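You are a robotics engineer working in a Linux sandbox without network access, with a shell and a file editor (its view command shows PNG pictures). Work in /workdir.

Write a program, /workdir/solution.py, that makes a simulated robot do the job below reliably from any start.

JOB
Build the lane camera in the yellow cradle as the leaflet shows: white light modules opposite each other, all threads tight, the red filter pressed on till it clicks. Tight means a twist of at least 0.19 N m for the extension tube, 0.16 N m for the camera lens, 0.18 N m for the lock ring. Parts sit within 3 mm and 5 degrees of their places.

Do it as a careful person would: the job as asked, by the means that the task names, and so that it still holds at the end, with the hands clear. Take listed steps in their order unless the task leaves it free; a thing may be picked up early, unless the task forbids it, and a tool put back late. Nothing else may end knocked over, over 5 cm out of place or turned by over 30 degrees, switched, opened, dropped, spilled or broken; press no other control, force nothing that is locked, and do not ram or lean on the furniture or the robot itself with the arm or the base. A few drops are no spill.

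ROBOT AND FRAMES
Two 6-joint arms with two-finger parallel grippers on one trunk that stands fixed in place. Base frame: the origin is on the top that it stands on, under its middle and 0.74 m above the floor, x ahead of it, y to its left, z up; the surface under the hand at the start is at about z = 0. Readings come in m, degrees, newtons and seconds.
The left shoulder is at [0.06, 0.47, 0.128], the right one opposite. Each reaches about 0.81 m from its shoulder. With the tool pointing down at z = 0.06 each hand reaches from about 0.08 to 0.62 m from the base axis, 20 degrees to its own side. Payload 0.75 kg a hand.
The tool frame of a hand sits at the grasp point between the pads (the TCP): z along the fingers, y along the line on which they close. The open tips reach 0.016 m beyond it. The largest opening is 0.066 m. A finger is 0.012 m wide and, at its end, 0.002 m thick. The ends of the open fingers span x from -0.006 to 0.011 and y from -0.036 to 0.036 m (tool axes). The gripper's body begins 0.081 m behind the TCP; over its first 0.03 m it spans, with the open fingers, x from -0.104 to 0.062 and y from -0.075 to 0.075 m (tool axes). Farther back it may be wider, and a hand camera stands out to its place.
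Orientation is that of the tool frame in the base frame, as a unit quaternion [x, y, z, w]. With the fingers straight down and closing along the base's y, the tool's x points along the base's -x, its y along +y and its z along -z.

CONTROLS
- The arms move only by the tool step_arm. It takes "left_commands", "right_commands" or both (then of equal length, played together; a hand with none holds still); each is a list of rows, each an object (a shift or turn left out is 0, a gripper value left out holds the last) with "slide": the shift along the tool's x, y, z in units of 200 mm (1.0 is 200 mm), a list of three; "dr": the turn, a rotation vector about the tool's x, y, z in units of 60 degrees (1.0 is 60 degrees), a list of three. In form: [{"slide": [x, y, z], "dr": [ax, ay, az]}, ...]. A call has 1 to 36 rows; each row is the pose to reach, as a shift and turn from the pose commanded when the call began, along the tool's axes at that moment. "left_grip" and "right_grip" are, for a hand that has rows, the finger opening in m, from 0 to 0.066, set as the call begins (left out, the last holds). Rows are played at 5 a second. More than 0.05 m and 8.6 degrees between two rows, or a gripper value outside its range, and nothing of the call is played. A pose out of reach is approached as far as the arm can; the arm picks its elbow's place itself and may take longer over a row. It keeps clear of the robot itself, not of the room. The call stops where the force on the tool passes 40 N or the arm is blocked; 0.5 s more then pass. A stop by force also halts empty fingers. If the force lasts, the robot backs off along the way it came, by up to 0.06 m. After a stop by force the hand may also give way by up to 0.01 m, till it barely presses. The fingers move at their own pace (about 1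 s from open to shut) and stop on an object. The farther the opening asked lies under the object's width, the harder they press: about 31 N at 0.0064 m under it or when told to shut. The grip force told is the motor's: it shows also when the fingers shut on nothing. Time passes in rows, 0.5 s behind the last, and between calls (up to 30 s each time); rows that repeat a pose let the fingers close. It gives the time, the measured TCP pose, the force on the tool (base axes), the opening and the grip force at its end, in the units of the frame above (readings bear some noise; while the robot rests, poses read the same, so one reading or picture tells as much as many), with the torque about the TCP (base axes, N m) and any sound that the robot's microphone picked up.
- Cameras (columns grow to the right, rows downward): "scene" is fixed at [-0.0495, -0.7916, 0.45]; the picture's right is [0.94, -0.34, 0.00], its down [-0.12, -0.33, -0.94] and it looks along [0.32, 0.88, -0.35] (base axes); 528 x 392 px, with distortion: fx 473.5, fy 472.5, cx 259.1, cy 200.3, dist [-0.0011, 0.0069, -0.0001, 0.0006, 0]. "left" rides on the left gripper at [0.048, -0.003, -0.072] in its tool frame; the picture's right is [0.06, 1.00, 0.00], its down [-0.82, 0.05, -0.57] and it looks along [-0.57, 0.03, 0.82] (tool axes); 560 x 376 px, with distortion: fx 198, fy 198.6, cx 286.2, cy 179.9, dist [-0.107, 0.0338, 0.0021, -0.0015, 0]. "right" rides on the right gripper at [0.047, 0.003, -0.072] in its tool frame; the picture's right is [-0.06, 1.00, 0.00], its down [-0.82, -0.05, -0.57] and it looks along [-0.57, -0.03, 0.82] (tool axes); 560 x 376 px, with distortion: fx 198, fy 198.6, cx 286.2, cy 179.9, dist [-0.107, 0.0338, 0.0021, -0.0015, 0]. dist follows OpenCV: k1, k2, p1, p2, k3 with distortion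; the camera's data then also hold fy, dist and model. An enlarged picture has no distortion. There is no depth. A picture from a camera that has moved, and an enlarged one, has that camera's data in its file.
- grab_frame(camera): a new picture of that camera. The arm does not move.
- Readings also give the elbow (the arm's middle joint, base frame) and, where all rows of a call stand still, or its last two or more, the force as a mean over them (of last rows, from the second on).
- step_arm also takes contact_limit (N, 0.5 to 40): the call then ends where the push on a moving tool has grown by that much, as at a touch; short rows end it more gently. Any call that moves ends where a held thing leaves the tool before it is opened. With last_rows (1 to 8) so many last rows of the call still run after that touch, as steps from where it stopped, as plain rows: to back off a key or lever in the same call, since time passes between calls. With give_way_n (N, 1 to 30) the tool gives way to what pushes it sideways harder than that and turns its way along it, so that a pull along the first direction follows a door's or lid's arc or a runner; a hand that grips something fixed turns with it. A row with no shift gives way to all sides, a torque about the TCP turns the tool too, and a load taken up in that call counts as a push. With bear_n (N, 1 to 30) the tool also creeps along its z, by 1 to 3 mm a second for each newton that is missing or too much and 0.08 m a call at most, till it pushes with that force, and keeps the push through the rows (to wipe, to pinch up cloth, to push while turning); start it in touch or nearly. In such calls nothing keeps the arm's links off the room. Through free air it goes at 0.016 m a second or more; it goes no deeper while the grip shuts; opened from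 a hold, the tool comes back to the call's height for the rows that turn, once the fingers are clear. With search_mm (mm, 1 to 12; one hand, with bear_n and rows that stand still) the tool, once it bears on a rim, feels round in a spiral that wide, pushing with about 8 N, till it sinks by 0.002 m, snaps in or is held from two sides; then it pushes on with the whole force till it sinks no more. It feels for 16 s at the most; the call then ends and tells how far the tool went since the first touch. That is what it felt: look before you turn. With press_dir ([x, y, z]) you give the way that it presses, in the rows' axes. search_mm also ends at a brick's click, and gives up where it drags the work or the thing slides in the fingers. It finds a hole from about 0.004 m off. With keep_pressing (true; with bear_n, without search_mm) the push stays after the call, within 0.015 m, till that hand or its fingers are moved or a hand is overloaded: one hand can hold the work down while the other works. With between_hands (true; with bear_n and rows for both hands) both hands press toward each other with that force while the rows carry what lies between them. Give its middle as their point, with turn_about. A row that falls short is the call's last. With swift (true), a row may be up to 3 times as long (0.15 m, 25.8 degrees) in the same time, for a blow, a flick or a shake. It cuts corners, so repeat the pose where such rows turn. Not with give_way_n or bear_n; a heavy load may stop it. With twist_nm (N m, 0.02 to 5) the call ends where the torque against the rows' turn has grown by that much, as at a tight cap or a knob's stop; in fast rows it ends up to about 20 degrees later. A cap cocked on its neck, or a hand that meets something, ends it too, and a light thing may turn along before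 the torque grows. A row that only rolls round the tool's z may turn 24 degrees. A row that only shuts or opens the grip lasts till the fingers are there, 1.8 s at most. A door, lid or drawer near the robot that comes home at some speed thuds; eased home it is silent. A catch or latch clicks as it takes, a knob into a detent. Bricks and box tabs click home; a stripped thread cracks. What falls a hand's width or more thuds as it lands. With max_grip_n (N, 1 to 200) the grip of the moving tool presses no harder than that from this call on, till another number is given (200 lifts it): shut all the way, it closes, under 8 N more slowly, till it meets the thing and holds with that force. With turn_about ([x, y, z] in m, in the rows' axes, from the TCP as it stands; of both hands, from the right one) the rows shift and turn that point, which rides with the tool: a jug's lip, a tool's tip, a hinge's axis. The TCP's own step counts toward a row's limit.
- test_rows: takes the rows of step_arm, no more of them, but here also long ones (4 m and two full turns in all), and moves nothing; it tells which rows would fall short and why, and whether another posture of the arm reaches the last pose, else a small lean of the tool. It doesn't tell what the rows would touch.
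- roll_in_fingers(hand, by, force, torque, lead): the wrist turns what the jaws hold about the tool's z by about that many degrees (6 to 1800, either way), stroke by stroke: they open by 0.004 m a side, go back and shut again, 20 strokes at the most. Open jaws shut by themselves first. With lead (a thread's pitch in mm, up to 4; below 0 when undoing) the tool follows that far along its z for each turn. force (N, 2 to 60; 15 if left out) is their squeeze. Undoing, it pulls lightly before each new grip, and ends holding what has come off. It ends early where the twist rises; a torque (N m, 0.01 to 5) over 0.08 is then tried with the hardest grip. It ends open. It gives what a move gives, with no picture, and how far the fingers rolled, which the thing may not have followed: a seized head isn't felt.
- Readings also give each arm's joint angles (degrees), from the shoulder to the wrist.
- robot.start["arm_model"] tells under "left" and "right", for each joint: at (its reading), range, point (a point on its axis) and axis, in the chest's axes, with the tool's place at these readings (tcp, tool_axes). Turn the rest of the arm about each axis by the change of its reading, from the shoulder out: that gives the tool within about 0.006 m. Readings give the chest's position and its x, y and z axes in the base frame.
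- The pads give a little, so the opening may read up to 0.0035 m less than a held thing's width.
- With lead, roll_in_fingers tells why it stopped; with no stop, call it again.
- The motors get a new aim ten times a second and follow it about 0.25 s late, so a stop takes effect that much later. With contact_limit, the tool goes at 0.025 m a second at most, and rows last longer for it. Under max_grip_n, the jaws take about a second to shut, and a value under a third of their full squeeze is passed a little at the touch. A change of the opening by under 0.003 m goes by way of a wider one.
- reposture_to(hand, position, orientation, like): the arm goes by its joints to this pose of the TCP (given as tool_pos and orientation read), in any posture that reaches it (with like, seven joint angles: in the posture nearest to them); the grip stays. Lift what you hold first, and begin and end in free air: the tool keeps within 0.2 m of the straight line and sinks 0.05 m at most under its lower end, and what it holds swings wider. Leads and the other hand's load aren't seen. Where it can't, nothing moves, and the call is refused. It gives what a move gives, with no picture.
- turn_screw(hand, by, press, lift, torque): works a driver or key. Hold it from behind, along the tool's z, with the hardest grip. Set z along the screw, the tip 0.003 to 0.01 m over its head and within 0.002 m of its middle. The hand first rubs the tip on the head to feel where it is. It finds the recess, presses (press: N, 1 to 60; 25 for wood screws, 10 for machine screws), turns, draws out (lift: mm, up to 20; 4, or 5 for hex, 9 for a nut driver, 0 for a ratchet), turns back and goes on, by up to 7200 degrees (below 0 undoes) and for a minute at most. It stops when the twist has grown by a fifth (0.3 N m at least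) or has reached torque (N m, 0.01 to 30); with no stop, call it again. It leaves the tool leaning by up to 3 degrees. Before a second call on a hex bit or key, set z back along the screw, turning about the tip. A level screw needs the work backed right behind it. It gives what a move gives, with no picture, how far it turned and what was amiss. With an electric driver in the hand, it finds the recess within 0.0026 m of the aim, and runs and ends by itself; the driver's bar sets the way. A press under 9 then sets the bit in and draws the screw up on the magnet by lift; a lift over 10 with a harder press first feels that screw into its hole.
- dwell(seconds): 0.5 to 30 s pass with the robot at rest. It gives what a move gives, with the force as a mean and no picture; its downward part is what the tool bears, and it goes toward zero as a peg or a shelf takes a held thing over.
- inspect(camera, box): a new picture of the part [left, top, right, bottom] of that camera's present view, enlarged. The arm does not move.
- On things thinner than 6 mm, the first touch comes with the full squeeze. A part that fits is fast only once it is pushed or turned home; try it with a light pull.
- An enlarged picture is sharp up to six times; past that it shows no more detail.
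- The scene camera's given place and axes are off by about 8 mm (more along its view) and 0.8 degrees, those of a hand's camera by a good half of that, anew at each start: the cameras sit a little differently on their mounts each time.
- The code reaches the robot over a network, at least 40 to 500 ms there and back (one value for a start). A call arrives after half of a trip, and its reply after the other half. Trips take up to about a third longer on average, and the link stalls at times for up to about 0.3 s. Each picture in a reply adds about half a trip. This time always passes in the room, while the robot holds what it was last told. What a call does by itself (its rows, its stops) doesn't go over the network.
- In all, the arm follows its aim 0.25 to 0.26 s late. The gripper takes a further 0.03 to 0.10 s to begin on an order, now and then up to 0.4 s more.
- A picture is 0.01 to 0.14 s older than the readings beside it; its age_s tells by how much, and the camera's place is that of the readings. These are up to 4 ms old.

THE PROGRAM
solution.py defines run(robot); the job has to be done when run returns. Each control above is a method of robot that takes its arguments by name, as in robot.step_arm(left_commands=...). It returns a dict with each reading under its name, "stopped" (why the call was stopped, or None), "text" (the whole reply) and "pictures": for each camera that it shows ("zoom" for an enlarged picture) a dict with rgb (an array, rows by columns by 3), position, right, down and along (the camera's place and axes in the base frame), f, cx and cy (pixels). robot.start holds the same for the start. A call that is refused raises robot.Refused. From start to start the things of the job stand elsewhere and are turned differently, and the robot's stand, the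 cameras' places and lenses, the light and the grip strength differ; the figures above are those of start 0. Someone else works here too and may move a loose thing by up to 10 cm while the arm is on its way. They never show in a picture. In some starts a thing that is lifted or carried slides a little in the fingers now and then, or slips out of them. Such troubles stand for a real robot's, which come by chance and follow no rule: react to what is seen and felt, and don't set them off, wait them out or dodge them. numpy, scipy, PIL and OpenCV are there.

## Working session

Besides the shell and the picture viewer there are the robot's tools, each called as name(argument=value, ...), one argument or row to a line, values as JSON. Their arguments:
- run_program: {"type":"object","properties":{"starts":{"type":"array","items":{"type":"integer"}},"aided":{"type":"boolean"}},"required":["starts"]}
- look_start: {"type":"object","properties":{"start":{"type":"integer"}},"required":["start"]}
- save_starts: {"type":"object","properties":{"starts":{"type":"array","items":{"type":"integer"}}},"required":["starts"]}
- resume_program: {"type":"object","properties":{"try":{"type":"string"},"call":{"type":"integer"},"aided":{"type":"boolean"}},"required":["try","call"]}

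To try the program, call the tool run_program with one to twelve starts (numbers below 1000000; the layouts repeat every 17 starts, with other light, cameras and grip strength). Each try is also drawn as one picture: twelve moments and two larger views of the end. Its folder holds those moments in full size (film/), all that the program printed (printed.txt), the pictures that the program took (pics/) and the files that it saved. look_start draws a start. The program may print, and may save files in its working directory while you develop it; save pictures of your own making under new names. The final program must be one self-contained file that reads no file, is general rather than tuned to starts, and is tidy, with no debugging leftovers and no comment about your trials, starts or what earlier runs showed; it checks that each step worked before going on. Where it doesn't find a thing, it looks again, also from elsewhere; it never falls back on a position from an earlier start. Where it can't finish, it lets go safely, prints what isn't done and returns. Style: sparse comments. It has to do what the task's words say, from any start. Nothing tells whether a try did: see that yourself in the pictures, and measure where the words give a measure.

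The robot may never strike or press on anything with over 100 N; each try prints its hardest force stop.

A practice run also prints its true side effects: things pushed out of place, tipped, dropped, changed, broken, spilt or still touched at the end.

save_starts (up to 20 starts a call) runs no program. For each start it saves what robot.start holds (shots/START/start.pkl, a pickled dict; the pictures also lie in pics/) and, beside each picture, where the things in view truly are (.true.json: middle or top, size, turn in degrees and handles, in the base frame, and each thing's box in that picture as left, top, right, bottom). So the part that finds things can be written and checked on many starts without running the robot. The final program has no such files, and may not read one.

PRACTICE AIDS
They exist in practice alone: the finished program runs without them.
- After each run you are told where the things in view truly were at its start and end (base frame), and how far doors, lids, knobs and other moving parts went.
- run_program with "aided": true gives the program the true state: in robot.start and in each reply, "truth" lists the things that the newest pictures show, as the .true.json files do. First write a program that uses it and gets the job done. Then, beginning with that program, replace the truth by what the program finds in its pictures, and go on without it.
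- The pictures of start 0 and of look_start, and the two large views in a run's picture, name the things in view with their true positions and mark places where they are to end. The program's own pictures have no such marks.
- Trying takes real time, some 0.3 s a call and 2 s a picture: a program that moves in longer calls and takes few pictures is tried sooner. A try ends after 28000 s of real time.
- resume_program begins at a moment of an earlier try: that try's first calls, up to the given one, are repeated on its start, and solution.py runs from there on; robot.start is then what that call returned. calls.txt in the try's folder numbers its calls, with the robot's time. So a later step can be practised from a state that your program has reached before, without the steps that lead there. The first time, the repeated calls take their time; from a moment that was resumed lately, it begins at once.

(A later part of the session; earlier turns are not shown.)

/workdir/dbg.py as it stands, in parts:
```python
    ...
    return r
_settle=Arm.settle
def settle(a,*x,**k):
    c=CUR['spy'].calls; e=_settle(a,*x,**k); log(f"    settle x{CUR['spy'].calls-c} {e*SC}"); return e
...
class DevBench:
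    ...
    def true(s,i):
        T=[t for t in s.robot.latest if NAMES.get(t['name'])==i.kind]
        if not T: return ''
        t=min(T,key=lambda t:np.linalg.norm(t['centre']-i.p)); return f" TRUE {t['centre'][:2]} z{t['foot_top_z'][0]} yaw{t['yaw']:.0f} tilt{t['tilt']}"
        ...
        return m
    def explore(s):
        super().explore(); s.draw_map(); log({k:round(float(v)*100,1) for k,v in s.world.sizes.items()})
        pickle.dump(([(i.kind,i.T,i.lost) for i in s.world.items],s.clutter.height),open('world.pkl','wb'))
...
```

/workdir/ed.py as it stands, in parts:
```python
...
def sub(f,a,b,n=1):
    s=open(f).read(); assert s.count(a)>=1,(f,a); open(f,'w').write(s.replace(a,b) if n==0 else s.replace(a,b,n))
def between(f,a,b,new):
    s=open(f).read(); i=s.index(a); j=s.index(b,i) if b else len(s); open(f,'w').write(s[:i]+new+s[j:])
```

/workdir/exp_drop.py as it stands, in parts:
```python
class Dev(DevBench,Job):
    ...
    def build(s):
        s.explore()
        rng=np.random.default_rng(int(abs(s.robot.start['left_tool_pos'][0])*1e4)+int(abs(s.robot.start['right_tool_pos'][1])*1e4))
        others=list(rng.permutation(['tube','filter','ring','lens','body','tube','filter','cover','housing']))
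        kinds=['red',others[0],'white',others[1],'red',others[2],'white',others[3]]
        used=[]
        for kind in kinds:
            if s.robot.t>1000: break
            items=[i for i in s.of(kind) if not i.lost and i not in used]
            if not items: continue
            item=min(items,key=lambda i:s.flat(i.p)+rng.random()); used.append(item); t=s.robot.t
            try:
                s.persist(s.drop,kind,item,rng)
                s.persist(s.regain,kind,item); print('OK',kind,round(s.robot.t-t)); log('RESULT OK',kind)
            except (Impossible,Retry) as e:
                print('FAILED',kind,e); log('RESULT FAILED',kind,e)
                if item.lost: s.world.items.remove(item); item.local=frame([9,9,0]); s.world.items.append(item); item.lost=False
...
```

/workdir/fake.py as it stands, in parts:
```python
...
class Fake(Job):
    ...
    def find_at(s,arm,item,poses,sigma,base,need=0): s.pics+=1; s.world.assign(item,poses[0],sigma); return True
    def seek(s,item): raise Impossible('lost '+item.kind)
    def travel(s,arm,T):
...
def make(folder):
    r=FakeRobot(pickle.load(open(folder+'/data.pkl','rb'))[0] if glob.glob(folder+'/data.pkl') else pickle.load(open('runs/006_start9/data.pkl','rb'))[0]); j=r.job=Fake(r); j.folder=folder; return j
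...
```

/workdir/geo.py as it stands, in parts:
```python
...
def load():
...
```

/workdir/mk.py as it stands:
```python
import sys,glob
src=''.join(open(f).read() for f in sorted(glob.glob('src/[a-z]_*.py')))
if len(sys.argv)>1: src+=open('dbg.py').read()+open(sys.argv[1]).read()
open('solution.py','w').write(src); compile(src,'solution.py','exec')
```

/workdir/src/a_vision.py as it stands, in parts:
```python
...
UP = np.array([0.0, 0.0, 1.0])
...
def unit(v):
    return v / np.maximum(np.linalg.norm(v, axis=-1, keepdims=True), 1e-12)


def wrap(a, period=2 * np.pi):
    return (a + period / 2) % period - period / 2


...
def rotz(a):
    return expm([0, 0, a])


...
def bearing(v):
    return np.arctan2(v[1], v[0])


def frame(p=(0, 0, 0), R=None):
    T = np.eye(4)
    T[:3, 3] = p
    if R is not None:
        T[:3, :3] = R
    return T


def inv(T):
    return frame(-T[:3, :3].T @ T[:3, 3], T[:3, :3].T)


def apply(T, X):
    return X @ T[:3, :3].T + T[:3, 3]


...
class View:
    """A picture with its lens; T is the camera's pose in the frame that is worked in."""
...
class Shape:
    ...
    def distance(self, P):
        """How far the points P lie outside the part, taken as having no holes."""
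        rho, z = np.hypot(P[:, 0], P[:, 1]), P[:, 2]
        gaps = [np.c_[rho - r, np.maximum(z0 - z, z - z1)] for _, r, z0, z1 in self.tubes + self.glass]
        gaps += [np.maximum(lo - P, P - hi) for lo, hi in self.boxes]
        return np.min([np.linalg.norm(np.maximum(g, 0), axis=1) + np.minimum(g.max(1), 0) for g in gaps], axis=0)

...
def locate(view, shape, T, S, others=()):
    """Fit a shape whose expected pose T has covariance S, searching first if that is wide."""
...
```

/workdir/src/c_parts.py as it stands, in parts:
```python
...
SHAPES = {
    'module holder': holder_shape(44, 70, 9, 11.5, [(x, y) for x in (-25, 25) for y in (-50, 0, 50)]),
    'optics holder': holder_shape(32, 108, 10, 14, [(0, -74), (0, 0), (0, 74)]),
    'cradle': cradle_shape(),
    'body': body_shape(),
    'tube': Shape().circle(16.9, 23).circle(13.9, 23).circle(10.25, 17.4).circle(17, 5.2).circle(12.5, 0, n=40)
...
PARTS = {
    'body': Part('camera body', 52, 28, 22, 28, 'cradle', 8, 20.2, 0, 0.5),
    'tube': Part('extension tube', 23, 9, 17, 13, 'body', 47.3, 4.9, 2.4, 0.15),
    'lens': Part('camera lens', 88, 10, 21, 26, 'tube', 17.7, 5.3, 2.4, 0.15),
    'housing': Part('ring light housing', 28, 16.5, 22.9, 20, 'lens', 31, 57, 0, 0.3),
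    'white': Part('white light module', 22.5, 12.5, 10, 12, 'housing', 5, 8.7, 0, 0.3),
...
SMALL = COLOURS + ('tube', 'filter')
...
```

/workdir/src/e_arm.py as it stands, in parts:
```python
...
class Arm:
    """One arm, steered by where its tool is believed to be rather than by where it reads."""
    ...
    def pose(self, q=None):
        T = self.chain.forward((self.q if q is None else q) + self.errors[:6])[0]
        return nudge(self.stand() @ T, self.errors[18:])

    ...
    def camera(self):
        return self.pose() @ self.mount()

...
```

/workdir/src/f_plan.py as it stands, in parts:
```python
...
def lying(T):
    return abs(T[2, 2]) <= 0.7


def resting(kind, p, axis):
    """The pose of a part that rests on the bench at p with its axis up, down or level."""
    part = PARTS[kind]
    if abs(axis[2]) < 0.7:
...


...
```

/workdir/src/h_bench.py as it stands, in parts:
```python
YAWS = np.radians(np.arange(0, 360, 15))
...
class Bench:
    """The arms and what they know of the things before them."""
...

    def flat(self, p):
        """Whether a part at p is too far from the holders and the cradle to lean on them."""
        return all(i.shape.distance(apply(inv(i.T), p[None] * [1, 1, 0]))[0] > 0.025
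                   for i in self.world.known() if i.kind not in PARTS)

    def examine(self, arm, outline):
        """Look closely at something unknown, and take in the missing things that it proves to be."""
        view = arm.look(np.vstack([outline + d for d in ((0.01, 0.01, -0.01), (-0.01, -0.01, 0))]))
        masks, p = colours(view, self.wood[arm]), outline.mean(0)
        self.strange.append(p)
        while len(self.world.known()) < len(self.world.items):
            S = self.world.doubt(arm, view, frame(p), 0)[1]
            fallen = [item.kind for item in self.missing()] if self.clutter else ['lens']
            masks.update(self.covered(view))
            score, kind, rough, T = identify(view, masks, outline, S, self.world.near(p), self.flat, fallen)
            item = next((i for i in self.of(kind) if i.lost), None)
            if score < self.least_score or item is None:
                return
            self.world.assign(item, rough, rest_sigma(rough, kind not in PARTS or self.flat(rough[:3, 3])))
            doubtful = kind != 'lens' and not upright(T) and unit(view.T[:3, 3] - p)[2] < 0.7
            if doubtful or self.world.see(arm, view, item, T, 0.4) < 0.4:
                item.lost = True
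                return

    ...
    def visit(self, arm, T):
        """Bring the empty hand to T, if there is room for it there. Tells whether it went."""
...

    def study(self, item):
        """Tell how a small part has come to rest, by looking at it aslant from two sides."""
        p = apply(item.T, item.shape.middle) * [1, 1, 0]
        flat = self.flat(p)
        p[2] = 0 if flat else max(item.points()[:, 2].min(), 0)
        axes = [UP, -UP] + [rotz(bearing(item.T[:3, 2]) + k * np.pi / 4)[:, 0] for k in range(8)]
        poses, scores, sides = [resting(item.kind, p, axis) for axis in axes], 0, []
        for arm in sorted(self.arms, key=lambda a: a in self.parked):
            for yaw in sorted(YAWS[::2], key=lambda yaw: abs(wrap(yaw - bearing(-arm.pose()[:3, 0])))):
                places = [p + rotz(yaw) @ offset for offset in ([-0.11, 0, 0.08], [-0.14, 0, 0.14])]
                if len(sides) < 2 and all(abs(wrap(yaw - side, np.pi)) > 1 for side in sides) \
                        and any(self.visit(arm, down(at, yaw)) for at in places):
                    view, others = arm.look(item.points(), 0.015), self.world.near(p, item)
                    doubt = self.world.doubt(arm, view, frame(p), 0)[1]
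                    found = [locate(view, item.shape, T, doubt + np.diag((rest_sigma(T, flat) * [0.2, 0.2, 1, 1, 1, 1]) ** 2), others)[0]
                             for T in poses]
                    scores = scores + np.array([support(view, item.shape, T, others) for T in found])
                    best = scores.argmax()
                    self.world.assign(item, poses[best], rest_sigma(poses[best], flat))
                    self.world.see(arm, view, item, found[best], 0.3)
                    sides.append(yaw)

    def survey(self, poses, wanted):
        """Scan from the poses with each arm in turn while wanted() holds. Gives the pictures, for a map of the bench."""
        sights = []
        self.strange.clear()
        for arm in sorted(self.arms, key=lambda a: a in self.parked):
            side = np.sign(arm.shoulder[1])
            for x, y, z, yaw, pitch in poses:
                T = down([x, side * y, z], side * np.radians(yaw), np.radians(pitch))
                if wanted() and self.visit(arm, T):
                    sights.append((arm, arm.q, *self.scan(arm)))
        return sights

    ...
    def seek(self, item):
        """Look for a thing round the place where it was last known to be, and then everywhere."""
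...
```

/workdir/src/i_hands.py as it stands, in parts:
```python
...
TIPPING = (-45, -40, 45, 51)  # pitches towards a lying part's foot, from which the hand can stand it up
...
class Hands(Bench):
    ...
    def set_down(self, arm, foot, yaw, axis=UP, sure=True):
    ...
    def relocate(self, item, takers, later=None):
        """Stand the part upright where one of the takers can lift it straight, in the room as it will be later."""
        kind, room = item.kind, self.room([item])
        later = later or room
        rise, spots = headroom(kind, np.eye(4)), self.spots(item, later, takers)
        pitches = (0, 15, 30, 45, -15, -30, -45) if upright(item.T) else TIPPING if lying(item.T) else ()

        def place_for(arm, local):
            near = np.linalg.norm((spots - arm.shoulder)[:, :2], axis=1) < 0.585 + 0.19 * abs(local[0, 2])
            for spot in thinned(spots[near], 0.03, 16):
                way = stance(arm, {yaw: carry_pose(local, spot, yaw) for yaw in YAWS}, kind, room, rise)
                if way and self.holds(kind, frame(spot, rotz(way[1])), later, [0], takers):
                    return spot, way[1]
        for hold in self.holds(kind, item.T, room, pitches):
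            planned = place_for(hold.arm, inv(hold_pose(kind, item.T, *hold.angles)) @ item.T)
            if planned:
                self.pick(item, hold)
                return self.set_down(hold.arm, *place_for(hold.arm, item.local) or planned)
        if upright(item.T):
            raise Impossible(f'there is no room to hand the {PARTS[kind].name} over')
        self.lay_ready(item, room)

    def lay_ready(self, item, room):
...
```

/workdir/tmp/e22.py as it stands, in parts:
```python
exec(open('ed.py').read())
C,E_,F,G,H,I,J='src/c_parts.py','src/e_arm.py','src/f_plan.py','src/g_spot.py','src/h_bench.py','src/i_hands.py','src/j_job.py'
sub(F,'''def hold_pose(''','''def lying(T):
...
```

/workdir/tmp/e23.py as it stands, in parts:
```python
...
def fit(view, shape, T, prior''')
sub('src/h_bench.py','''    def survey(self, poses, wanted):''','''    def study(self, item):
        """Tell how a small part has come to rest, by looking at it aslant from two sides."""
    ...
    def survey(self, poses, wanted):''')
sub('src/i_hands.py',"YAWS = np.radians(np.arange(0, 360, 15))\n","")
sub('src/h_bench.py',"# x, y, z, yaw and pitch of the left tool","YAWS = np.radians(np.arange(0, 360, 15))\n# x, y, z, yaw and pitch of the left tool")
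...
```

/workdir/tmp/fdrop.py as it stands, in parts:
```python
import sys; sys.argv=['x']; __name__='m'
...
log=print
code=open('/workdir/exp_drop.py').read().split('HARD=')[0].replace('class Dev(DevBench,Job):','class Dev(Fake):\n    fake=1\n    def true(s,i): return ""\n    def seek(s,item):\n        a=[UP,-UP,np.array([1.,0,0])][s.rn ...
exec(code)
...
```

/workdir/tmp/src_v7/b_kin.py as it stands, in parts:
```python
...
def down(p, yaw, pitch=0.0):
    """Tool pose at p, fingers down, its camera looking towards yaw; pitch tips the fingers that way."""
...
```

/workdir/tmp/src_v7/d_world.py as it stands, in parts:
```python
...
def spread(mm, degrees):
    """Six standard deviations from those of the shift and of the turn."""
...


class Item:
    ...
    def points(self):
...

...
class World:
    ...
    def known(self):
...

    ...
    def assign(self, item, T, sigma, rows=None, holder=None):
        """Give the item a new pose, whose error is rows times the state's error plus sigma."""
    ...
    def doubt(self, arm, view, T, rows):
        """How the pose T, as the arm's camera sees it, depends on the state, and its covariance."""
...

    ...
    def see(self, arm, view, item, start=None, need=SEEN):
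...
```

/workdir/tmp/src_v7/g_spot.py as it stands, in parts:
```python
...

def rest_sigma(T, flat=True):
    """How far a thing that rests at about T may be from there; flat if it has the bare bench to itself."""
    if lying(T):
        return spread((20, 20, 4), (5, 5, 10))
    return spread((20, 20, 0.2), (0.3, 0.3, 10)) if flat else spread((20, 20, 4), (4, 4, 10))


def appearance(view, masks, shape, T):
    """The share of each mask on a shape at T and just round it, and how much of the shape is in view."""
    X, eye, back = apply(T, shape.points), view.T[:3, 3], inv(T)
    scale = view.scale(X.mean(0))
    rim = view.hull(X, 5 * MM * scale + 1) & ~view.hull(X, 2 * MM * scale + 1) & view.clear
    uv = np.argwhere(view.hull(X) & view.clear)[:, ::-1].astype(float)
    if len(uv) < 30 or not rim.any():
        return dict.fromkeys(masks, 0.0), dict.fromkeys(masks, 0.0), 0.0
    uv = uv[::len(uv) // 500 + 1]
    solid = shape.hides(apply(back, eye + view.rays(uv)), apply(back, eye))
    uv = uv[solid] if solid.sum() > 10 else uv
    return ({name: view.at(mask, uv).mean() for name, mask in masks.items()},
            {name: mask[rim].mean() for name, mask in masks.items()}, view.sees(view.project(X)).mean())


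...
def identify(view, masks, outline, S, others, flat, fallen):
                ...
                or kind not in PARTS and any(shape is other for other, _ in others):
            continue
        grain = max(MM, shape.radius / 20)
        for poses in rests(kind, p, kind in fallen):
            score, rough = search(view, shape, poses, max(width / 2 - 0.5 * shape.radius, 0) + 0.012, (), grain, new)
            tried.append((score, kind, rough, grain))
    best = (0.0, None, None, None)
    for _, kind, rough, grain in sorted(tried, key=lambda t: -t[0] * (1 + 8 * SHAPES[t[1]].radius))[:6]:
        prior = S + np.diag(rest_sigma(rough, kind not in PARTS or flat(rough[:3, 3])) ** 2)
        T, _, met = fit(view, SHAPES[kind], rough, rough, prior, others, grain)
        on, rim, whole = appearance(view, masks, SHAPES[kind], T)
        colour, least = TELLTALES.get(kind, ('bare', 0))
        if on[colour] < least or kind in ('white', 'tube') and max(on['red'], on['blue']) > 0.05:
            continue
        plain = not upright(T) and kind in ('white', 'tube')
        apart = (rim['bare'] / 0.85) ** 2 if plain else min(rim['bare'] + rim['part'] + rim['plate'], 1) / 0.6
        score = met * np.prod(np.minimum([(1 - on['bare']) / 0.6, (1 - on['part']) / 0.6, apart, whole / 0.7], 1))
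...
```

```bash
cd /workdir && export OMP_NUM_THREADS=1 OPENBLAS_NUM_THREADS=1 && cat > tmp/e24.py <<'E'
exec(open('ed.py').read())
between('src/h_bench.py',"    def flat(self, p):","    def examine(",'''    def flat(self, kind, p, without=None):
        """Whether a thing at p has the bench to itself: off the holders and the cradle, and after a fall off all else."""
        fallen = self.clutter is not None
        near = [i for i in self.world.known() if i is not without and (fallen or i.kind not in PARTS)]
        reach = max(0.025, fallen * SHAPES[kind].radius)
        return kind not in PARTS or all(i.shape.distance(apply(inv(i.T), p[None] * [1, 1, 0]))[0] > reach for i in near)

''')
sub('src/h_bench.py',"kind not in PARTS or self.flat(rough[:3, 3])","self.flat(kind, rough[:3, 3])")
sub('src/g_spot.py',"kind not in PARTS or flat(rough[:3, 3])","flat(kind, rough[:3, 3])")
between('src/h_bench.py',"    def study(self, item):","    def survey(",'''    def study(self, item):
        """Tell how a small part has come to rest, by looking at it aslant from two sides."""
        p = apply(item.T, item.shape.middle) * [1, 1, 0]
        flat = self.flat(item.kind, p, item)
        p[2] = 0 if flat else max(item.points()[:, 2].min(), 0)
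        axes = [UP, -UP] + [rotz(bearing(item.T[:3, 2]) + k * np.pi / 4)[:, 0] for k in range(8)]
        poses, scores, sides = [resting(item.kind, p, axis) for axis in axes], np.zeros(len(axes)), []
        for arm in sorted(self.arms, key=lambda a: a in self.parked):
            for yaw in sorted(YAWS[::2], key=lambda a: abs(wrap(a - bearing(-arm.pose()[:3, 0])))):
                places = [down(p + rotz(yaw) @ offset, yaw) for offset in ([-0.11, 0, 0.08], [-0.14, 0, 0.14])]
                fresh = len(sides) < 2 and all(abs(wrap(yaw - side, np.pi)) > 1 for side in sides)
                if not fresh or not any(self.visit(arm, T) for T in places):
                    continue
                view, others = arm.look(item.points(), 0.015), self.world.near(p, item)
                S = self.world.doubt(arm, view, frame(p), 0)[1]
                found = [locate(view, item.shape, T, S + np.diag(rest_sigma(T, flat, 4) ** 2), others)[0] for T in poses]
                scores += [support(view, item.shape, T, others) for T in found]
                best = scores.argmax()
                self.world.assign(item, poses[best], rest_sigma(poses[best], flat))
                self.world.see(arm, view, item, found[best], 0.3)
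                sides.append(yaw)

''')
between('src/g_spot.py',"def rest_sigma(","def appearance(",'''def rest_sigma(T, flat, mm=20):
    """How far a thing that rests at about T may be from there; flat if it has the bare bench to itself."""
    if lying(T):
        return spread((mm, mm, 4), (5, 5, 10))
    return spread((mm, mm, 0.2), (0.3, 0.3, 10)) if flat else spread((mm, mm, 4), (4, 4, 10))


''')
sub('src/i_hands.py',"""                return self.set_down(hold.arm, *place_for(hold.arm, item.local) or planned)
""","""                self.set_down(hold.arm, *place_for(hold.arm, item.local) or planned)
                if pitches is TIPPING and kind in SMALL and not item.lost:
                    self.study(item)
                return
""")
sub('exp_drop.py',"s.flat(i.p)+rng","s.flat('red',i.p,i)+rng")
sub('dbg.py',"    def explore(s):\n","""    def study(s,item):
        before=item.T[:3,2]; log(f't={s.robot.t:.0f} c{s.robot.calls} STUDY',item.kind); super().study(item); log('  studied',before*10,'->',item.T[:3,2]*10,item.p*1e3,s.true(item))
    def explore(s):
""")
sub('dbg.py',"_settle=Arm.settle\n","""_support=support
def support(view,shape,T,others):
    r=_support(view,shape,T,others); CUR.setdefault('sup',[]).append(r)
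    if len(CUR['sup'])==10: log('   support',np.array(CUR['sup']).round()); CUR['k']=CUR.get('k',0)+1; cv2.imwrite(f"s{CUR['k']:03d}.jpg",view.rgb[...,::-1]); CUR['sup']=[]
    return r
_settle=Arm.settle
""")
sub('fake.py',"    def seek(s,item): raise","    def study(s,item): pass\n    def seek(s,item): raise")
E
python3 tmp/e24.py && cat > tmp/fstudy.py <<'E'
import sys; sys.argv=['x']; __name__='m'
exec(open('/workdir/fake.py').read())
ids,lk=pickle.load(open('tmp/drill.pkl','rb')); d=ids[1]['view']; R=d['T'][:3,:3]
def look(a,points=None,margin=0):
    v=View(dict(rgb=cv2.imdecode(d['png'],1),f=d['f'][0],cx=280,cy=188,position=d['T'][:3,3],right=R[:,0],down=R[:,1],along=R[:,2])); v.T=a.camera(); a.n=getattr(a,'n',0)+1; print('   ',a.side,a.pose()[:3,3]*1e3,round(float(unit(v.T[:3,3]-points.mean(0))[2]),2)); return v
Arm.look=look
j=make('runs/022_start103'); j.explore()
for a in j.arms: a.calibrated=True
for it in [i for i in j.world.known() if i.kind in SMALL][:5]:
    T=it.T; t=time.time(); c=j.robot.clock; print(it.kind,it.p*1e3); Bench.study(j,it); j.world.assign(it,T,spread(1,1)); print(' cpu',round(time.time()-t,1),'clock',round(j.robot.clock-c))
E
timeout 200 python3 tmp/fstudy.py; (timeout 250 python3 rnd.py 100 4 -f 2>&1 | tail -4 & timeout 250 python3 rnd.py 110 4 -f 2>&1 | tail -4; wait); timeout 300 python3 tmp/fdrop.py 2>&1 | grep 'RESULT\|Err'
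```

```text
tube [374.  42.  -0.]
    left [264.  42.  80.] 0.66
    left [304. 163. 140.] 0.72
 cpu 4.2 clock 9
white [ 149. -346.    0.]
    right [  28. -276.  140.] 0.72
    right [ 149. -236.   80.] 0.69
 cpu 1.7 clock 12
white [208. -66.   0.]
    right [208.  44.  80.] 0.66
    right [304. -11.  80.] 0.7
 cpu 1.9 clock 15
red [ 434. -276.    0.]
    right [ 529. -331.   80.] 0.66
    right [ 434. -416.  140.] 0.74
 cpu 1.6 clock 9
red [ 374. -226.    0.]
    right [ 374. -336.   80.] 0.67
    right [ 495. -296.  140.] 0.78
 cpu 1.2 clock 6
100 ok moves 9 cpu 7
101 ok moves 6 cpu 6
102 ok moves 10 cpu 7
103 ok moves 9 cpu 6
110 ok moves 9 cpu 7
111 ok moves 13 cpu 9
112 ok moves 10 cpu 5
113 ok moves 8 cpu 6
RESULT OK red
RESULT OK body
RESULT OK white
RESULT OK tube
RESULT OK red
RESULT OK housing
RESULT OK white
```

```bash
cd /workdir && cp -r src tmp/src_v8 && sed -i "s/others=list(rng.permutation(\[.*\]))/others=list(rng.permutation(['tube','filter','ring','lens','body','tube','filter','cover','filter']))/" exp_drop.py && python3 mk.py exp_drop.py && rm -rf runs/022_*/pics
```

```text
(no output)
```

run_program(
  starts=[119,120,122,123,124,125,127,129,130,132,133,135],
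  aided=true,
)

```text
start 119: the program ran to its end; ended at 1349 s after 927 calls; force stops 0; side effects: none; picture: runs/023_start119/film.png
truly, at the start (base frame, m): camera body middle [0.483, 0.349, 0.026], turned 133.0 degrees; ring light housing middle [0.165, 0.059, 0.014], turned 48.0 degrees; white light module middle [0.242, -0.155, 0.011], turned 133.0 degrees; red light module middle [0.349, -0.285, 0.015], turned 12.0 degrees; red light module middle [0.496, -0.248, 0.011], turned -52.0 degrees; white light module middle [0.427, -0.252, 0.011], turned 177.0 degrees; red light module middle [0.146, -0.22, 0.011], turned 122.0 degrees; red light module middle [0.466, -0.293, 0.011], turned -37.0 degrees; window cover middle [0.364, -0.118, 0.008], turned -109.0 degrees; extension tube middle [0.276, 0.399, 0.012], turned -90.0 degrees; camera lens middle [0.414, 0.134, 0.044], turned 90.0 degrees; lock ring middle [0.138, 0.306, 0.007], turned -162.0 degrees; red filter middle [0.368, 0.388, 0.009], turned -73.0 degrees; module holder middle [0.3, -0.26, 0.005], turned -90.0 degrees; leaflet middle [0.584, 0.04, 0.133], turned -91.0 degrees; optics holder middle [0.32, 0.28, 0.005], turned -90.0 degrees
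truly, at the end (base frame, m): camera body middle [0.413, 0.142, 0.114], turned 134.0 degrees; ring light housing middle [0.165, 0.059, 0.014], turned 48.0 degrees; white light module middle [0.228, -0.133, 0.011], turned 141.0 degrees; red light module middle [0.137, -0.107, 0.011], turned -43.0 degrees; red light module middle [0.499, -0.354, 0.01], turned 121.0 degrees; white light module middle [0.427, -0.252, 0.011], turned 177.0 degrees; red light module middle [0.146, -0.22, 0.011], turned 122.0 degrees; red light module middle [0.466, -0.293, 0.011], turned -37.0 degrees; window cover middle [0.381, -0.116, 0.008], turned -111.0 degrees; extension tube middle [0.276, 0.399, 0.012], turned -90.0 degrees; camera lens middle [0.414, 0.134, 0.044], turned 90.0 degrees; lock ring middle [0.138, 0.306, 0.007], turned -162.0 degrees; red filter middle [0.368, 0.388, 0.009], turned -73.0 degrees; steel nest pin middle [0.246, -0.436, 0.041], turned -90.0 degrees; steel nest pin middle [0.3, -0.436, 0.041], turned -90.0 degrees; steel nest pin middle [0.3, -0.49, 0.041], turned -90.0 degrees
Trying again: the red light module is not where it was
OK red 226
Trying again: the camera body is not where it was
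Trying again: not to be seen
Looking again: stop
Looking again: stop
FAILED body stop
OK white 66
OK cover 48
Trying again: the red light module needs another hold
Trying again: still out of reach
Trying again: the red light module needs another hold
Trying again: still out of reach
Looking again: stop
Looking again: stop
FAILED red stop
The camera is built.
cpu 96

start 120: the program ran to its end; ended at 894 s after 616 calls; force stops 0; side effects: none; picture: runs/023_start120/film.png
truly, at the start (base frame, m): camera body middle [0.203, 0.154, 0.026], turned -50.0 degrees; ring light housing middle [0.091, -0.152, 0.014], turned 83.0 degrees; white light module middle [0.156, -0.343, 0.011], turned 74.0 degrees; red light module middle [0.105, -0.28, 0.011], turned -26.0 degrees; red light module middle [0.174, 0.033, 0.011], turned -110.0 degrees; white light module middle [0.214, -0.065, 0.011], turned 61.0 degrees; red light module middle [0.438, -0.273, 0.011], turned 133.0 degrees; red light module middle [0.378, -0.223, 0.011], turned 132.0 degrees; window cover middle [0.337, -0.108, 0.008], turned -94.0 degrees; extension tube middle [0.378, 0.042, 0.012], turned -160.0 degrees; camera lens middle [0.383, 0.175, 0.044], turned -66.0 degrees; lock ring middle [0.131, -0.023, 0.007], turned -2.0 degrees; red filter middle [0.099, 0.184, 0.009], turned -152.0 degrees; leaflet middle [0.543, 0.027, 0.133], turned -92.0 degrees; module holder middle [0.25, -0.26, 0.005], turned -90.0 degrees; optics holder middle [0.27, 0.28, 0.005], turned -90.0 degrees
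truly, at the end (base frame, m): camera body middle [0.203, 0.154, 0.026], turned -50.0 degrees; ring light housing middle [0.091, -0.152, 0.014], turned 83.0 degrees; white light module middle [0.226, -0.15, 0.011], turned -125.0 degrees; red light module middle [0.492, -0.358, 0.011], turned 174.0 degrees; red light module middle [0.174, 0.033, 0.011], turned -110.0 degrees; white light module middle [0.404, 0.377, 0.011], turned -134.0 degrees; red light module middle [0.438, -0.273, 0.011], turned 133.0 degrees; red light module middle [0.378, -0.239, 0.011], turned 177.0 degrees; window cover middle [0.337, -0.109, 0.008], turned -94.0 degrees; extension tube middle [0.375, 0.046, 0.012], turned -161.0 degrees; camera lens middle [0.383, 0.175, 0.044], turned -66.0 degrees; lock ring middle [0.136, -0.03, 0.007], turned -40.0 degrees; red filter middle [0.493, 0.376, 0.009], turned -112.0 degrees; steel nest pin middle [0.25, -0.436, 0.041], turned -90.0 degrees; steel nest pin middle [0.196, -0.436, 0.041], turned -90.0 degrees; brass datum pin middle [0.304, -0.436, 0.041], turned -90.0 degrees
OK red 144
Trying again: the red filter has slipped in the fingers
OK filter 104
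OK white 160
OK tube 62
OK red 87
OK ring 54
OK white 202
The camera is built.
cpu 52

start 122: the program ran to its end; ended at 682 s after 496 calls; force stops 0; side effects: none; picture: runs/023_start122/film.png
truly, at the start (base frame, m): camera body middle [0.258, 0.193, 0.026], turned 5.0 degrees; ring light housing middle [0.197, -0.05, 0.014], turned -92.0 degrees; white light module middle [0.132, -0.221, 0.011], turned 133.0 degrees; red light module middle [0.403, -0.167, 0.011], turned 83.0 degrees; white light module middle [0.095, -0.09, 0.011], turned -47.0 degrees; red light module middle [0.12, 0.057, 0.011], turned 165.0 degrees; red light module middle [0.375, 0.089, 0.011], turned 147.0 degrees; window cover middle [0.335, -0.068, 0.008], turned -87.0 degrees; extension tube middle [0.148, 0.158, 0.012], turned -98.0 degrees; camera lens middle [0.242, 0.372, 0.024], turned -141.0 degrees; red filter middle [0.264, 0.262, 0.009], turned -169.0 degrees; steel nest pin middle [0.304, -0.494, 0.041], turned -90.0 degrees; brass datum pin middle [0.304, -0.386, 0.041], turned -90.0 degrees; steel nest pin middle [0.25, -0.494, 0.041], turned -90.0 degrees; pin holder middle [0.25, -0.44, 0.009], turned -90.0 degrees; steel nest pin middle [0.196, -0.494, 0.041], turned -90.0 degrees
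truly, at the end (base frame, m): camera body middle [0.258, 0.193, 0.026], turned 5.0 degrees; ring light housing middle [0.197, -0.05, 0.014], turned -92.0 degrees; white light module middle [0.099, -0.152, 0.011], turned 140.0 degrees; red light module middle [0.49, 0.416, 0.011], turned 135.0 degrees; red light module middle [0.403, -0.167, 0.011], turned 83.0 degrees; white light module middle [0.35, 0.163, 0.011], turned -82.0 degrees; red light module middle [0.12, 0.057, 0.011], turned 165.0 degrees; red light module middle [0.338, -0.076, 0.011], turned 154.0 degrees; window cover middle [0.469, -0.299, 0.008], turned -130.0 degrees; extension tube middle [0.159, 0.121, 0.012], turned -106.0 degrees; camera lens middle [0.242, 0.372, 0.024], turned -141.0 degrees; lock ring middle [0.078, 0.154, 0.007], turned 128.0 degrees; red filter middle [0.418, 0.4, 0.009], turned -79.0 degrees; steel nest pin middle [0.196, -0.386, 0.041], turned -90.0 degrees; steel nest pin middle [0.25, -0.386, 0.041], turned -90.0 degrees; steel nest pin middle [0.25, -0.44, 0.041], turned -90.0 degrees
OK red 154
OK filter 64
OK white 70
OK cover 54
Trying again: the red light module needs another hold
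OK red 146
OK white 53
OK tube 61
The camera is built.
cpu 43

start 123: the program ran to its end; ended at 1038 s after 609 calls; force stops 0; side effects: none; picture: runs/023_start123/film.png
truly, at the start (base frame, m): camera body middle [0.113, 0.184, 0.026], turned 17.0 degrees; ring light housing middle [0.166, -0.075, 0.014], turned -179.0 degrees; white light module middle [0.422, 0.136, 0.011], turned 81.0 degrees; red light module middle [0.427, -0.063, 0.011], turned -65.0 degrees; red light module middle [0.102, 0.109, 0.011], turned 169.0 degrees; white light module middle [0.385, 0.061, 0.011], turned 97.0 degrees; red light module middle [0.399, -0.294, 0.011], turned -141.0 degrees; red light module middle [0.145, -0.165, 0.011], turned 76.0 degrees; window cover middle [0.332, -0.08, 0.008], turned 99.0 degrees; extension tube middle [0.195, 0.107, 0.012], turned -101.0 degrees; camera lens middle [0.226, 0.038, 0.044], turned -82.0 degrees; lock ring middle [0.282, 0.43, 0.007], turned -13.0 degrees; red filter middle [0.566, 0.363, 0.009], turned -48.0 degrees; module holder middle [0.3, -0.21, 0.005], turned -90.0 degrees; optics holder middle [0.32, 0.33, 0.005], turned -90.0 degrees; leaflet middle [0.573, 0.095, 0.133], turned -96.0 degrees
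truly, at the end (base frame, m): camera body middle [0.354, 0.221, 0.026], turned 133.0 degrees; ring light housing middle [0.166, -0.075, 0.014], turned -179.0 degrees; white light module middle [0.464, 0.413, 0.011], turned -115.0 degrees; red light module middle [0.484, -0.336, 0.011], turned 42.0 degrees; red light module middle [0.102, 0.109, 0.011], turned 169.0 degrees; white light module middle [0.128, 0.045, 0.011], turned 49.0 degrees; red light module middle [0.399, -0.294, 0.011], turned -141.0 degrees; red light module middle [0.48, -0.243, 0.011], turned 48.0 degrees; window cover middle [0.337, -0.08, 0.008], turned 104.0 degrees; extension tube middle [0.176, 0.113, 0.012], turned -73.0 degrees; camera lens middle [0.221, 0.19, 0.044], turned -146.0 degrees; lock ring middle [0.282, 0.43, 0.007], turned -13.0 degrees; red filter middle [0.413, 0.131, 0.009], turned 41.0 degrees; steel nest pin middle [0.246, -0.386, 0.041], turned -90.0 degrees; steel nest pin middle [0.3, -0.44, 0.041], turned -90.0 degrees; steel nest pin middle [0.246, -0.494, 0.041], turned -90.0 degrees
OK red 74
OK body 149
OK white 78
OK lens 114
OK red 183
OK filter 202
OK white 75
OK cover 63
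The camera is built.
cpu 52

start 124: the program ran to its end; ended at 1364 s after 968 calls; force stops 0; side effects: none; picture: runs/023_start124/film.png
truly, at the start (base frame, m): camera body middle [0.385, 0.183, 0.026], turned 22.0 degrees; ring light housing middle [0.142, -0.053, 0.014], turned -91.0 degrees; white light module middle [0.034, -0.109, 0.011], turned 146.0 degrees; red light module middle [0.368, -0.243, 0.011], turned -78.0 degrees; white light module middle [0.335, 0.098, 0.011], turned 40.0 degrees; red light module middle [0.415, -0.273, 0.011], turned 38.0 degrees; red light module middle [0.261, -0.372, 0.011], turned -171.0 degrees; window cover middle [0.339, -0.101, 0.008], turned -86.0 degrees; extension tube middle [0.252, 0.384, 0.012], turned 104.0 degrees; camera lens middle [0.268, 0.154, 0.044], turned -151.0 degrees; red filter middle [0.348, 0.013, 0.009], turned 51.0 degrees; module holder middle [0.25, -0.26, 0.005], turned -90.0 degrees; leaflet middle [0.539, 0.03, 0.133], turned -90.0 degrees; optics holder middle [0.27, 0.28, 0.005], turned -90.0 degrees; brass datum pin middle [0.304, -0.436, 0.041], turned -90.0 degrees; steel nest pin middle [0.25, -0.436, 0.041], turned -90.0 degrees
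truly, at the end (base frame, m): 
Trying again: still out of reach
Trying again: still out of reach
OK red 393
Trying again: the camera body is not where it was
Trying again: the camera body is not where it was
OK body 196
OK white 146
OK ring 68
Trying again: not to be seen
Trying again: not to be seen
Looking again: stop
FAILED red it has taken too long
The camera is built.
cpu 83

start 125: the program ran to its end; ended at 621 s after 484 calls; force stops 0; side effects: none; picture: runs/023_start125/film.png
truly, at the start (base frame, m): camera body middle [0.215, 0.107, 0.026], turned -89.0 degrees; ring light housing middle [0.112, 0.171, 0.014], turned 6.0 degrees; white light module middle [0.11, 0.055, 0.011], turned -51.0 degrees; red light module middle [0.452, 0.024, 0.011], turned -88.0 degrees; red light module middle [0.122, -0.095, 0.011], turned -124.0 degrees; white light module middle [0.216, 0.167, 0.011], turned 137.0 degrees; red light module middle [0.189, -0.123, 0.011], turned 97.0 degrees; red light module middle [0.268, 0.378, 0.011], turned 55.0 degrees; window cover middle [0.398, 0.122, 0.008], turned 94.0 degrees; extension tube middle [0.393, 0.459, 0.012], turned -108.0 degrees; camera lens middle [0.172, 0.284, 0.044], turned -97.0 degrees; lock ring middle [0.302, 0.173, 0.007], turned -91.0 degrees; red filter middle [0.239, 0.226, 0.009], turned 43.0 degrees; nest base middle [0.31, -0.5, 0.024], turned -90.0 degrees; leaflet middle [0.589, -0.5, 0.133], turned -90.0 degrees; steel nest pin middle [0.354, -0.294, 0.041], turned -90.0 degrees
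truly, at the end (base frame, m): camera body middle [0.215, 0.107, 0.026], turned -89.0 degrees; ring light housing middle [0.112, 0.171, 0.014], turned 6.0 degrees; white light module middle [0.099, -0.121, 0.011], turned 154.0 degrees; red light module middle [0.452, 0.024, 0.011], turned -88.0 degrees; red light module middle [0.145, -0.045, 0.011], turned -131.0 degrees; white light module middle [0.417, 0.375, 0.011], turned -101.0 degrees; red light module middle [0.189, -0.123, 0.011], turned 97.0 degrees; red light module middle [0.401, 0.315, 0.011], turned 13.0 degrees; window cover middle [0.402, 0.119, 0.008], turned 90.0 degrees; extension tube middle [0.415, 0.449, 0.012], turned -57.0 degrees; camera lens middle [0.172, 0.284, 0.044], turned -97.0 degrees; lock ring middle [0.302, 0.173, 0.007], turned -91.0 degrees; red filter middle [0.414, 0.253, 0.009], turned -20.0 degrees; steel nest pin middle [0.246, -0.294, 0.041], turned -90.0 degrees; steel nest pin middle [0.3, -0.294, 0.041], turned -90.0 degrees; nest base middle [0.31, -0.5, 0.024], turned -90.0 degrees
OK red 58
OK filter 66
OK white 123
OK tube 60
OK red 56
OK white 132
OK cover 51
The camera is built.
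cpu 42

start 127: the program ran to its end; ended at 1001 s after 602 calls; force stops 0; side effects: none; picture: runs/023_start127/film.png
truly, at the start (base frame, m): camera body middle [0.437, 0.057, 0.026], turned 21.0 degrees; ring light housing middle [0.153, 0.167, 0.014], turned 54.0 degrees; white light module middle [0.133, -0.164, 0.011], turned 176.0 degrees; red light module middle [0.377, -0.29, 0.011], turned -80.0 degrees; red light module middle [0.233, 0.019, 0.011], turned 161.0 degrees; white light module middle [0.19, 0.06, 0.011], turned 8.0 degrees; red light module middle [0.176, -0.27, 0.011], turned 163.0 degrees; red light module middle [0.096, -0.084, 0.011], turned -24.0 degrees; window cover middle [0.328, -0.075, 0.008], turned -94.0 degrees; extension tube middle [0.439, 0.239, 0.012], turned 130.0 degrees; camera lens middle [0.229, 0.409, 0.044], turned -148.0 degrees; lock ring middle [0.302, 0.211, 0.007], turned -74.0 degrees; red filter middle [0.301, 0.391, 0.009], turned 95.0 degrees; module holder middle [0.3, -0.21, 0.005], turned -90.0 degrees; brass datum pin middle [0.354, -0.386, 0.041], turned -90.0 degrees; steel nest pin middle [0.3, -0.386, 0.041], turned -90.0 degrees
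truly, at the end (base frame, m): camera body middle [0.484, 0.412, 0.026], turned 76.0 degrees; ring light housing middle [0.153, 0.167, 0.014], turned 54.0 degrees; white light module middle [0.31, -0.071, 0.011], turned -120.0 degrees; red light module middle [0.401, -0.085, 0.011], turned -42.0 degrees; red light module middle [0.233, 0.019, 0.011], turned 161.0 degrees; white light module middle [0.144, 0.017, 0.011], turned 29.0 degrees; red light module middle [0.163, -0.061, 0.011], turned 178.0 degrees; red light module middle [0.104, -0.164, 0.011], turned 34.0 degrees; window cover middle [0.495, -0.278, 0.008], turned -101.0 degrees; extension tube middle [0.395, 0.202, 0.012], turned 142.0 degrees; camera lens middle [0.229, 0.409, 0.044], turned -148.0 degrees; lock ring middle [0.302, 0.211, 0.007], turned -74.0 degrees; red filter middle [0.413, 0.112, 0.009], turned 91.0 degrees; steel nest pin middle [0.246, -0.386, 0.041], turned -90.0 degrees; steel nest pin middle [0.3, -0.44, 0.041], turned -90.0 degrees; steel nest pin middle [0.3, -0.386, 0.041], turned -90.0 degrees
Looking again: there is no room to stand the red light module up
Looking again: there is no room to stand the red light module up
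OK red 201
Trying again: the window cover is not where it was
OK cover 79
OK white 119
OK tube 81
OK red 191
OK body 83
OK white 76
OK filter 76
The camera is built.
cpu 57

start 129: the program ran to its end; ended at 795 s after 567 calls; force stops 0; side effects: none; picture: runs/023_start129/film.png
truly, at the start (base frame, m): camera body middle [0.247, 0.243, 0.026], turned 45.0 degrees; ring light housing middle [0.119, 0.189, 0.014], turned 66.0 degrees; white light module middle [0.317, -0.114, 0.011], turned -143.0 degrees; red light module middle [0.256, -0.069, 0.011], turned 46.0 degrees; red light module middle [0.445, -0.029, 0.011], turned -118.0 degrees; white light module middle [0.346, -0.316, 0.011], turned 141.0 degrees; red light module middle [0.081, -0.143, 0.011], turned -86.0 degrees; red light module middle [0.251, -0.022, 0.011], turned 103.0 degrees; window cover middle [0.405, 0.19, 0.008], turned 11.0 degrees; extension tube middle [0.394, -0.018, 0.012], turned 67.0 degrees; camera lens middle [0.123, 0.338, 0.044], turned -85.0 degrees; lock ring middle [0.189, 0.06, 0.007], turned 85.0 degrees; red filter middle [0.41, 0.089, 0.009], turned -112.0 degrees; module holder middle [0.3, -0.21, 0.005], turned -90.0 degrees; optics holder middle [0.32, 0.33, 0.005], turned -90.0 degrees; steel nest pin middle [0.3, -0.386, 0.041], turned -90.0 degrees
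truly, at the end (base frame, m): camera body middle [0.247, 0.243, 0.026], turned 45.0 degrees; ring light housing middle [0.119, 0.189, 0.014], turned 66.0 degrees; white light module middle [0.494, -0.284, 0.011], turned -179.0 degrees; red light module middle [0.256, -0.069, 0.011], turned 46.0 degrees; red light module middle [0.344, -0.104, 0.011], turned -127.0 degrees; white light module middle [0.433, -0.225, 0.011], turned 167.0 degrees; red light module middle [0.132, -0.121, 0.011], turned -20.0 degrees; red light module middle [0.251, -0.022, 0.011], turned 103.0 degrees; window cover middle [0.4, 0.209, 0.008], turned 10.0 degrees; extension tube middle [0.394, -0.018, 0.012], turned 67.0 degrees; camera lens middle [0.489, 0.407, 0.044], turned 7.0 degrees; lock ring middle [0.189, 0.06, 0.007], turned 85.0 degrees; red filter middle [0.145, -0.029, 0.009], turned -126.0 degrees; steel nest pin middle [0.246, -0.386, 0.041], turned -90.0 degrees; steel nest pin middle [0.3, -0.44, 0.041], turned -90.0 degrees; steel nest pin middle [0.3, -0.386, 0.041], turned -90.0 degrees
OK red 109
OK filter 69
Trying again: not to be seen
OK white 111
OK cover 53
OK red 72
Trying again: the camera lens has slipped in the fingers
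OK lens 131
OK white 172
The camera is built.
cpu 48

start 130: the program ran to its end; ended at 915 s after 614 calls; force stops 0; side effects: none; picture: runs/023_start130/film.png
truly, at the start (base frame, m): camera body middle [0.427, 0.33, 0.026], turned -176.0 degrees; ring light housing middle [0.143, -0.052, 0.014], turned -33.0 degrees; white light module middle [0.379, -0.015, 0.011], turned -163.0 degrees; red light module middle [0.351, -0.386, 0.011], turned 135.0 degrees; white light module middle [0.405, 0.058, 0.011], turned -174.0 degrees; red light module middle [0.453, -0.324, 0.011], turned 21.0 degrees; red light module middle [0.072, -0.163, 0.011], turned 98.0 degrees; window cover middle [0.39, -0.176, 0.008], turned -162.0 degrees; extension tube middle [0.295, 0.125, 0.012], turned 138.0 degrees; camera lens middle [0.105, 0.112, 0.044], turned 127.0 degrees; lock ring middle [0.35, 0.35, 0.007], turned -73.0 degrees; red filter middle [0.508, 0.23, 0.009], turned -64.0 degrees; optics holder middle [0.32, 0.23, 0.005], turned -90.0 degrees; leaflet middle [0.591, -0.03, 0.133], turned -88.0 degrees; module holder middle [0.3, -0.31, 0.005], turned -90.0 degrees; brass datum pin middle [0.354, -0.486, 0.041], turned -90.0 degrees
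truly, at the end (base frame, m): camera body middle [0.392, 0.131, 0.026], turned -136.0 degrees; ring light housing middle [0.143, -0.052, 0.014], turned -33.0 degrees; white light module middle [0.23, 0.086, 0.011], turned 122.0 degrees; red light module middle [0.136, -0.148, 0.011], turned -84.0 degrees; red light module middle [0.183, -0.167, 0.011], turned 176.0 degrees; white light module middle [0.229, 0.147, 0.011], turned 36.0 degrees; red light module middle [0.453, -0.324, 0.011], turned 21.0 degrees; red light module middle [0.243, -0.168, 0.011], turned -94.0 degrees; window cover middle [0.394, -0.168, 0.008], turned -162.0 degrees; extension tube middle [0.287, 0.118, 0.012], turned 141.0 degrees; camera lens middle [0.105, 0.112, 0.044], turned 127.0 degrees; red filter middle [0.484, 0.294, 0.009], turned 18.0 degrees; steel nest pin middle [0.246, -0.486, 0.041], turned -90.0 degrees; steel nest pin middle [0.3, -0.486, 0.041], turned -90.0 degrees; steel nest pin middle [0.3, -0.54, 0.041], turned -90.0 degrees; brass datum pin middle [0.354, -0.486, 0.041], turned -90.0 degrees
OK red 142
OK body 61
OK white 68
OK filter 166
OK red 164
OK cover 46
OK white 127
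OK tube 56
The camera is built.
cpu 55

start 132: the program ran to its end; ended at 1077 s after 564 calls; force stops 0; side effects: none; picture: runs/023_start132/film.png
truly, at the start (base frame, m): camera body middle [0.101, -0.139, 0.026], turned 82.0 degrees; ring light housing middle [0.134, -0.029, 0.014], turned 174.0 degrees; white light module middle [0.359, -0.352, 0.011], turned -57.0 degrees; red light module middle [0.387, -0.299, 0.011], turned 98.0 degrees; red light module middle [0.028, -0.173, 0.011], turned 8.0 degrees; white light module middle [0.21, -0.155, 0.011], turned -110.0 degrees; red light module middle [0.154, -0.248, 0.011], turned 64.0 degrees; red light module middle [0.21, -0.196, 0.011], turned -104.0 degrees; window cover middle [0.357, -0.177, 0.008], turned 105.0 degrees; extension tube middle [0.257, 0.349, 0.012], turned 32.0 degrees; camera lens middle [0.385, 0.135, 0.044], turned 99.0 degrees; lock ring middle [0.364, 0.042, 0.007], turned -30.0 degrees; red filter middle [0.265, 0.124, 0.009], turned -118.0 degrees; leaflet middle [0.55, -0.035, 0.133], turned -90.0 degrees; optics holder middle [0.27, 0.23, 0.005], turned -90.0 degrees; module holder middle [0.25, -0.31, 0.005], turned -90.0 degrees
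truly, at the end (base frame, m): camera body middle [0.101, -0.139, 0.026], turned 82.0 degrees; ring light housing middle [0.134, -0.029, 0.014], turned 174.0 degrees; white light module middle [0.359, -0.352, 0.011], turned -57.0 degrees; red light module middle [0.384, -0.202, 0.014], turned 115.0 degrees; red light module middle [0.028, -0.173, 0.011], turned 8.0 degrees; white light module middle [0.21, -0.155, 0.011], turned -110.0 degrees; red light module middle [0.154, -0.248, 0.011], turned 64.0 degrees; red light module middle [0.2, -0.223, 0.011], turned 48.0 degrees; window cover middle [0.357, -0.177, 0.008], turned 105.0 degrees; extension tube middle [0.257, 0.349, 0.012], turned 32.0 degrees; camera lens middle [0.489, 0.314, 0.044], turned 128.0 degrees; lock ring middle [0.364, 0.042, 0.007], turned -30.0 degrees; red filter middle [0.265, 0.124, 0.009], turned -118.0 degrees; module holder middle [0.25, -0.31, 0.005], turned -90.0 degrees; steel nest pin middle [0.196, -0.486, 0.041], turned -90.0 degrees; steel nest pin middle [0.25, -0.486, 0.041], turned -90.0 degrees
Trying again: the red light module is not where it was
Trying again: not to be seen
Trying again: not to be seen
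Looking again: stop
Trying again: the red light module has slipped in the fingers
Looking again: stop
FAILED red stop
Trying again: the camera lens is not where it was
OK lens 106
The camera is built.
cpu 72

start 133: the program ran to its end; ended at 1101 s after 737 calls; force stops 0; side effects: none; picture: runs/023_start133/film.png
truly, at the start (base frame, m): camera body middle [0.111, 0.001, 0.026], turned 35.0 degrees; ring light housing middle [0.229, -0.152, 0.014], turned -100.0 degrees; white light module middle [0.248, 0.001, 0.011], turned -89.0 degrees; red light module middle [0.394, -0.392, 0.011], turned -146.0 degrees; red light module middle [0.419, 0.078, 0.011], turned 78.0 degrees; white light module middle [0.202, 0.071, 0.011], turned 105.0 degrees; red light module middle [0.081, -0.269, 0.011], turned 175.0 degrees; red light module middle [0.324, -0.417, 0.011], turned -62.0 degrees; window cover middle [0.37, -0.174, 0.008], turned 97.0 degrees; extension tube middle [0.109, 0.161, 0.012], turned -53.0 degrees; camera lens middle [0.495, 0.226, 0.02], turned -117.0 degrees; lock ring middle [0.277, 0.092, 0.007], turned -162.0 degrees; red filter middle [0.59, 0.19, 0.009], turned 8.0 degrees; optics holder middle [0.283, 0.229, 0.005], turned -58.0 degrees; leaflet middle [0.561, -0.102, 0.133], turned -90.0 degrees; module holder middle [0.3, -0.31, 0.005], turned -90.0 degrees
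truly, at the end (base frame, m): camera body middle [0.11, -0.002, 0.026], turned 36.0 degrees; ring light housing middle [0.229, -0.152, 0.014], turned -100.0 degrees; white light module middle [0.192, 0.091, 0.011], turned 97.0 degrees; red light module middle [0.104, -0.118, 0.011], turned 47.0 degrees; red light module middle [0.419, 0.078, 0.011], turned 78.0 degrees; white light module middle [0.359, 0.151, 0.011], turned 135.0 degrees; red light module middle [0.208, -0.03, 0.011], turned -79.0 degrees; red light module middle [0.324, -0.417, 0.011], turned -62.0 degrees; window cover middle [0.373, -0.179, 0.008], turned 94.0 degrees; extension tube middle [0.101, 0.136, 0.012], turned -84.0 degrees; camera lens middle [0.494, 0.285, 0.044], turned -16.0 degrees; lock ring middle [0.278, 0.094, 0.007], turned -162.0 degrees; red filter middle [0.59, 0.19, 0.009], turned 8.0 degrees; steel nest pin middle [0.246, -0.486, 0.041], turned -90.0 degrees; steel nest pin middle [0.3, -0.486, 0.041], turned -90.0 degrees; brass datum pin middle [0.354, -0.486, 0.041], turned -90.0 degrees
OK red 142
OK lens 122
Trying again: not to be seen
Looking again: there is no room to stand the white light module up
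OK white 336
OK cover 51
OK red 110
OK tube 62
OK white 198
The camera is built.
cpu 71

start 135: the program ran to its end; ended at 1042 s after 699 calls; force stops 0; side effects: none; picture: runs/023_start135/film.png
truly, at the start (base frame, m): camera body middle [0.14, -0.074, 0.026], turned -173.0 degrees; ring light housing middle [0.255, -0.118, 0.014], turned -93.0 degrees; white light module middle [0.42, -0.371, 0.011], turned 54.0 degrees; red light module middle [0.268, -0.364, 0.011], turned 70.0 degrees; red light module middle [0.444, -0.209, 0.011], turned 3.0 degrees; white light module middle [0.097, -0.238, 0.011], turned -112.0 degrees; red light module middle [0.15, -0.143, 0.011], turned -94.0 degrees; red light module middle [0.502, -0.215, 0.011], turned 91.0 degrees; window cover middle [0.391, -0.099, 0.008], turned -102.0 degrees; extension tube middle [0.189, 0.041, 0.012], turned 107.0 degrees; camera lens middle [0.45, 0.313, 0.019], turned 102.0 degrees; lock ring middle [0.417, 0.027, 0.007], turned -84.0 degrees; red filter middle [0.233, 0.199, 0.009], turned 138.0 degrees; module holder middle [0.3, -0.26, 0.005], turned -90.0 degrees; leaflet middle [0.58, 0.093, 0.133], turned -90.0 degrees; brass datum pin middle [0.354, -0.436, 0.041], turned -90.0 degrees
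truly, at the end (base frame, m): camera body middle [0.14, -0.074, 0.026], turned -173.0 degrees; ring light housing middle [0.255, -0.118, 0.014], turned -93.0 degrees; white light module middle [0.488, -0.33, 0.011], turned 61.0 degrees; red light module middle [0.426, -0.287, 0.011], turned -142.0 degrees; red light module middle [0.444, -0.209, 0.011], turned 3.0 degrees; white light module middle [0.22, 0.012, 0.011], turned -128.0 degrees; red light module middle [0.098, 0.134, 0.011], turned 37.0 degrees; red light module middle [0.502, -0.215, 0.011], turned 91.0 degrees; window cover middle [0.391, -0.099, 0.008], turned -102.0 degrees; extension tube middle [0.173, 0.073, 0.012], turned -153.0 degrees; camera lens middle [0.412, 0.358, 0.044], turned -152.0 degrees; lock ring middle [0.365, 0.18, 0.007], turned -147.0 degrees; red filter middle [0.249, 0.179, 0.009], turned 134.0 degrees; steel nest pin middle [0.246, -0.436, 0.041], turned -90.0 degrees; steel nest pin middle [0.3, -0.436, 0.041], turned -90.0 degrees; steel nest pin middle [0.3, -0.49, 0.041], turned -90.0 degrees
OK red 181
Trying again: the lock ring is not where it was
OK ring 58
OK white 62
Trying again: the extension tube has slipped in the fingers
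OK tube 187
Trying again: the red light module has slipped in the fingers
OK red 228
OK filter 61
OK white 66
OK lens 116
The camera is built.
cpu 62
```

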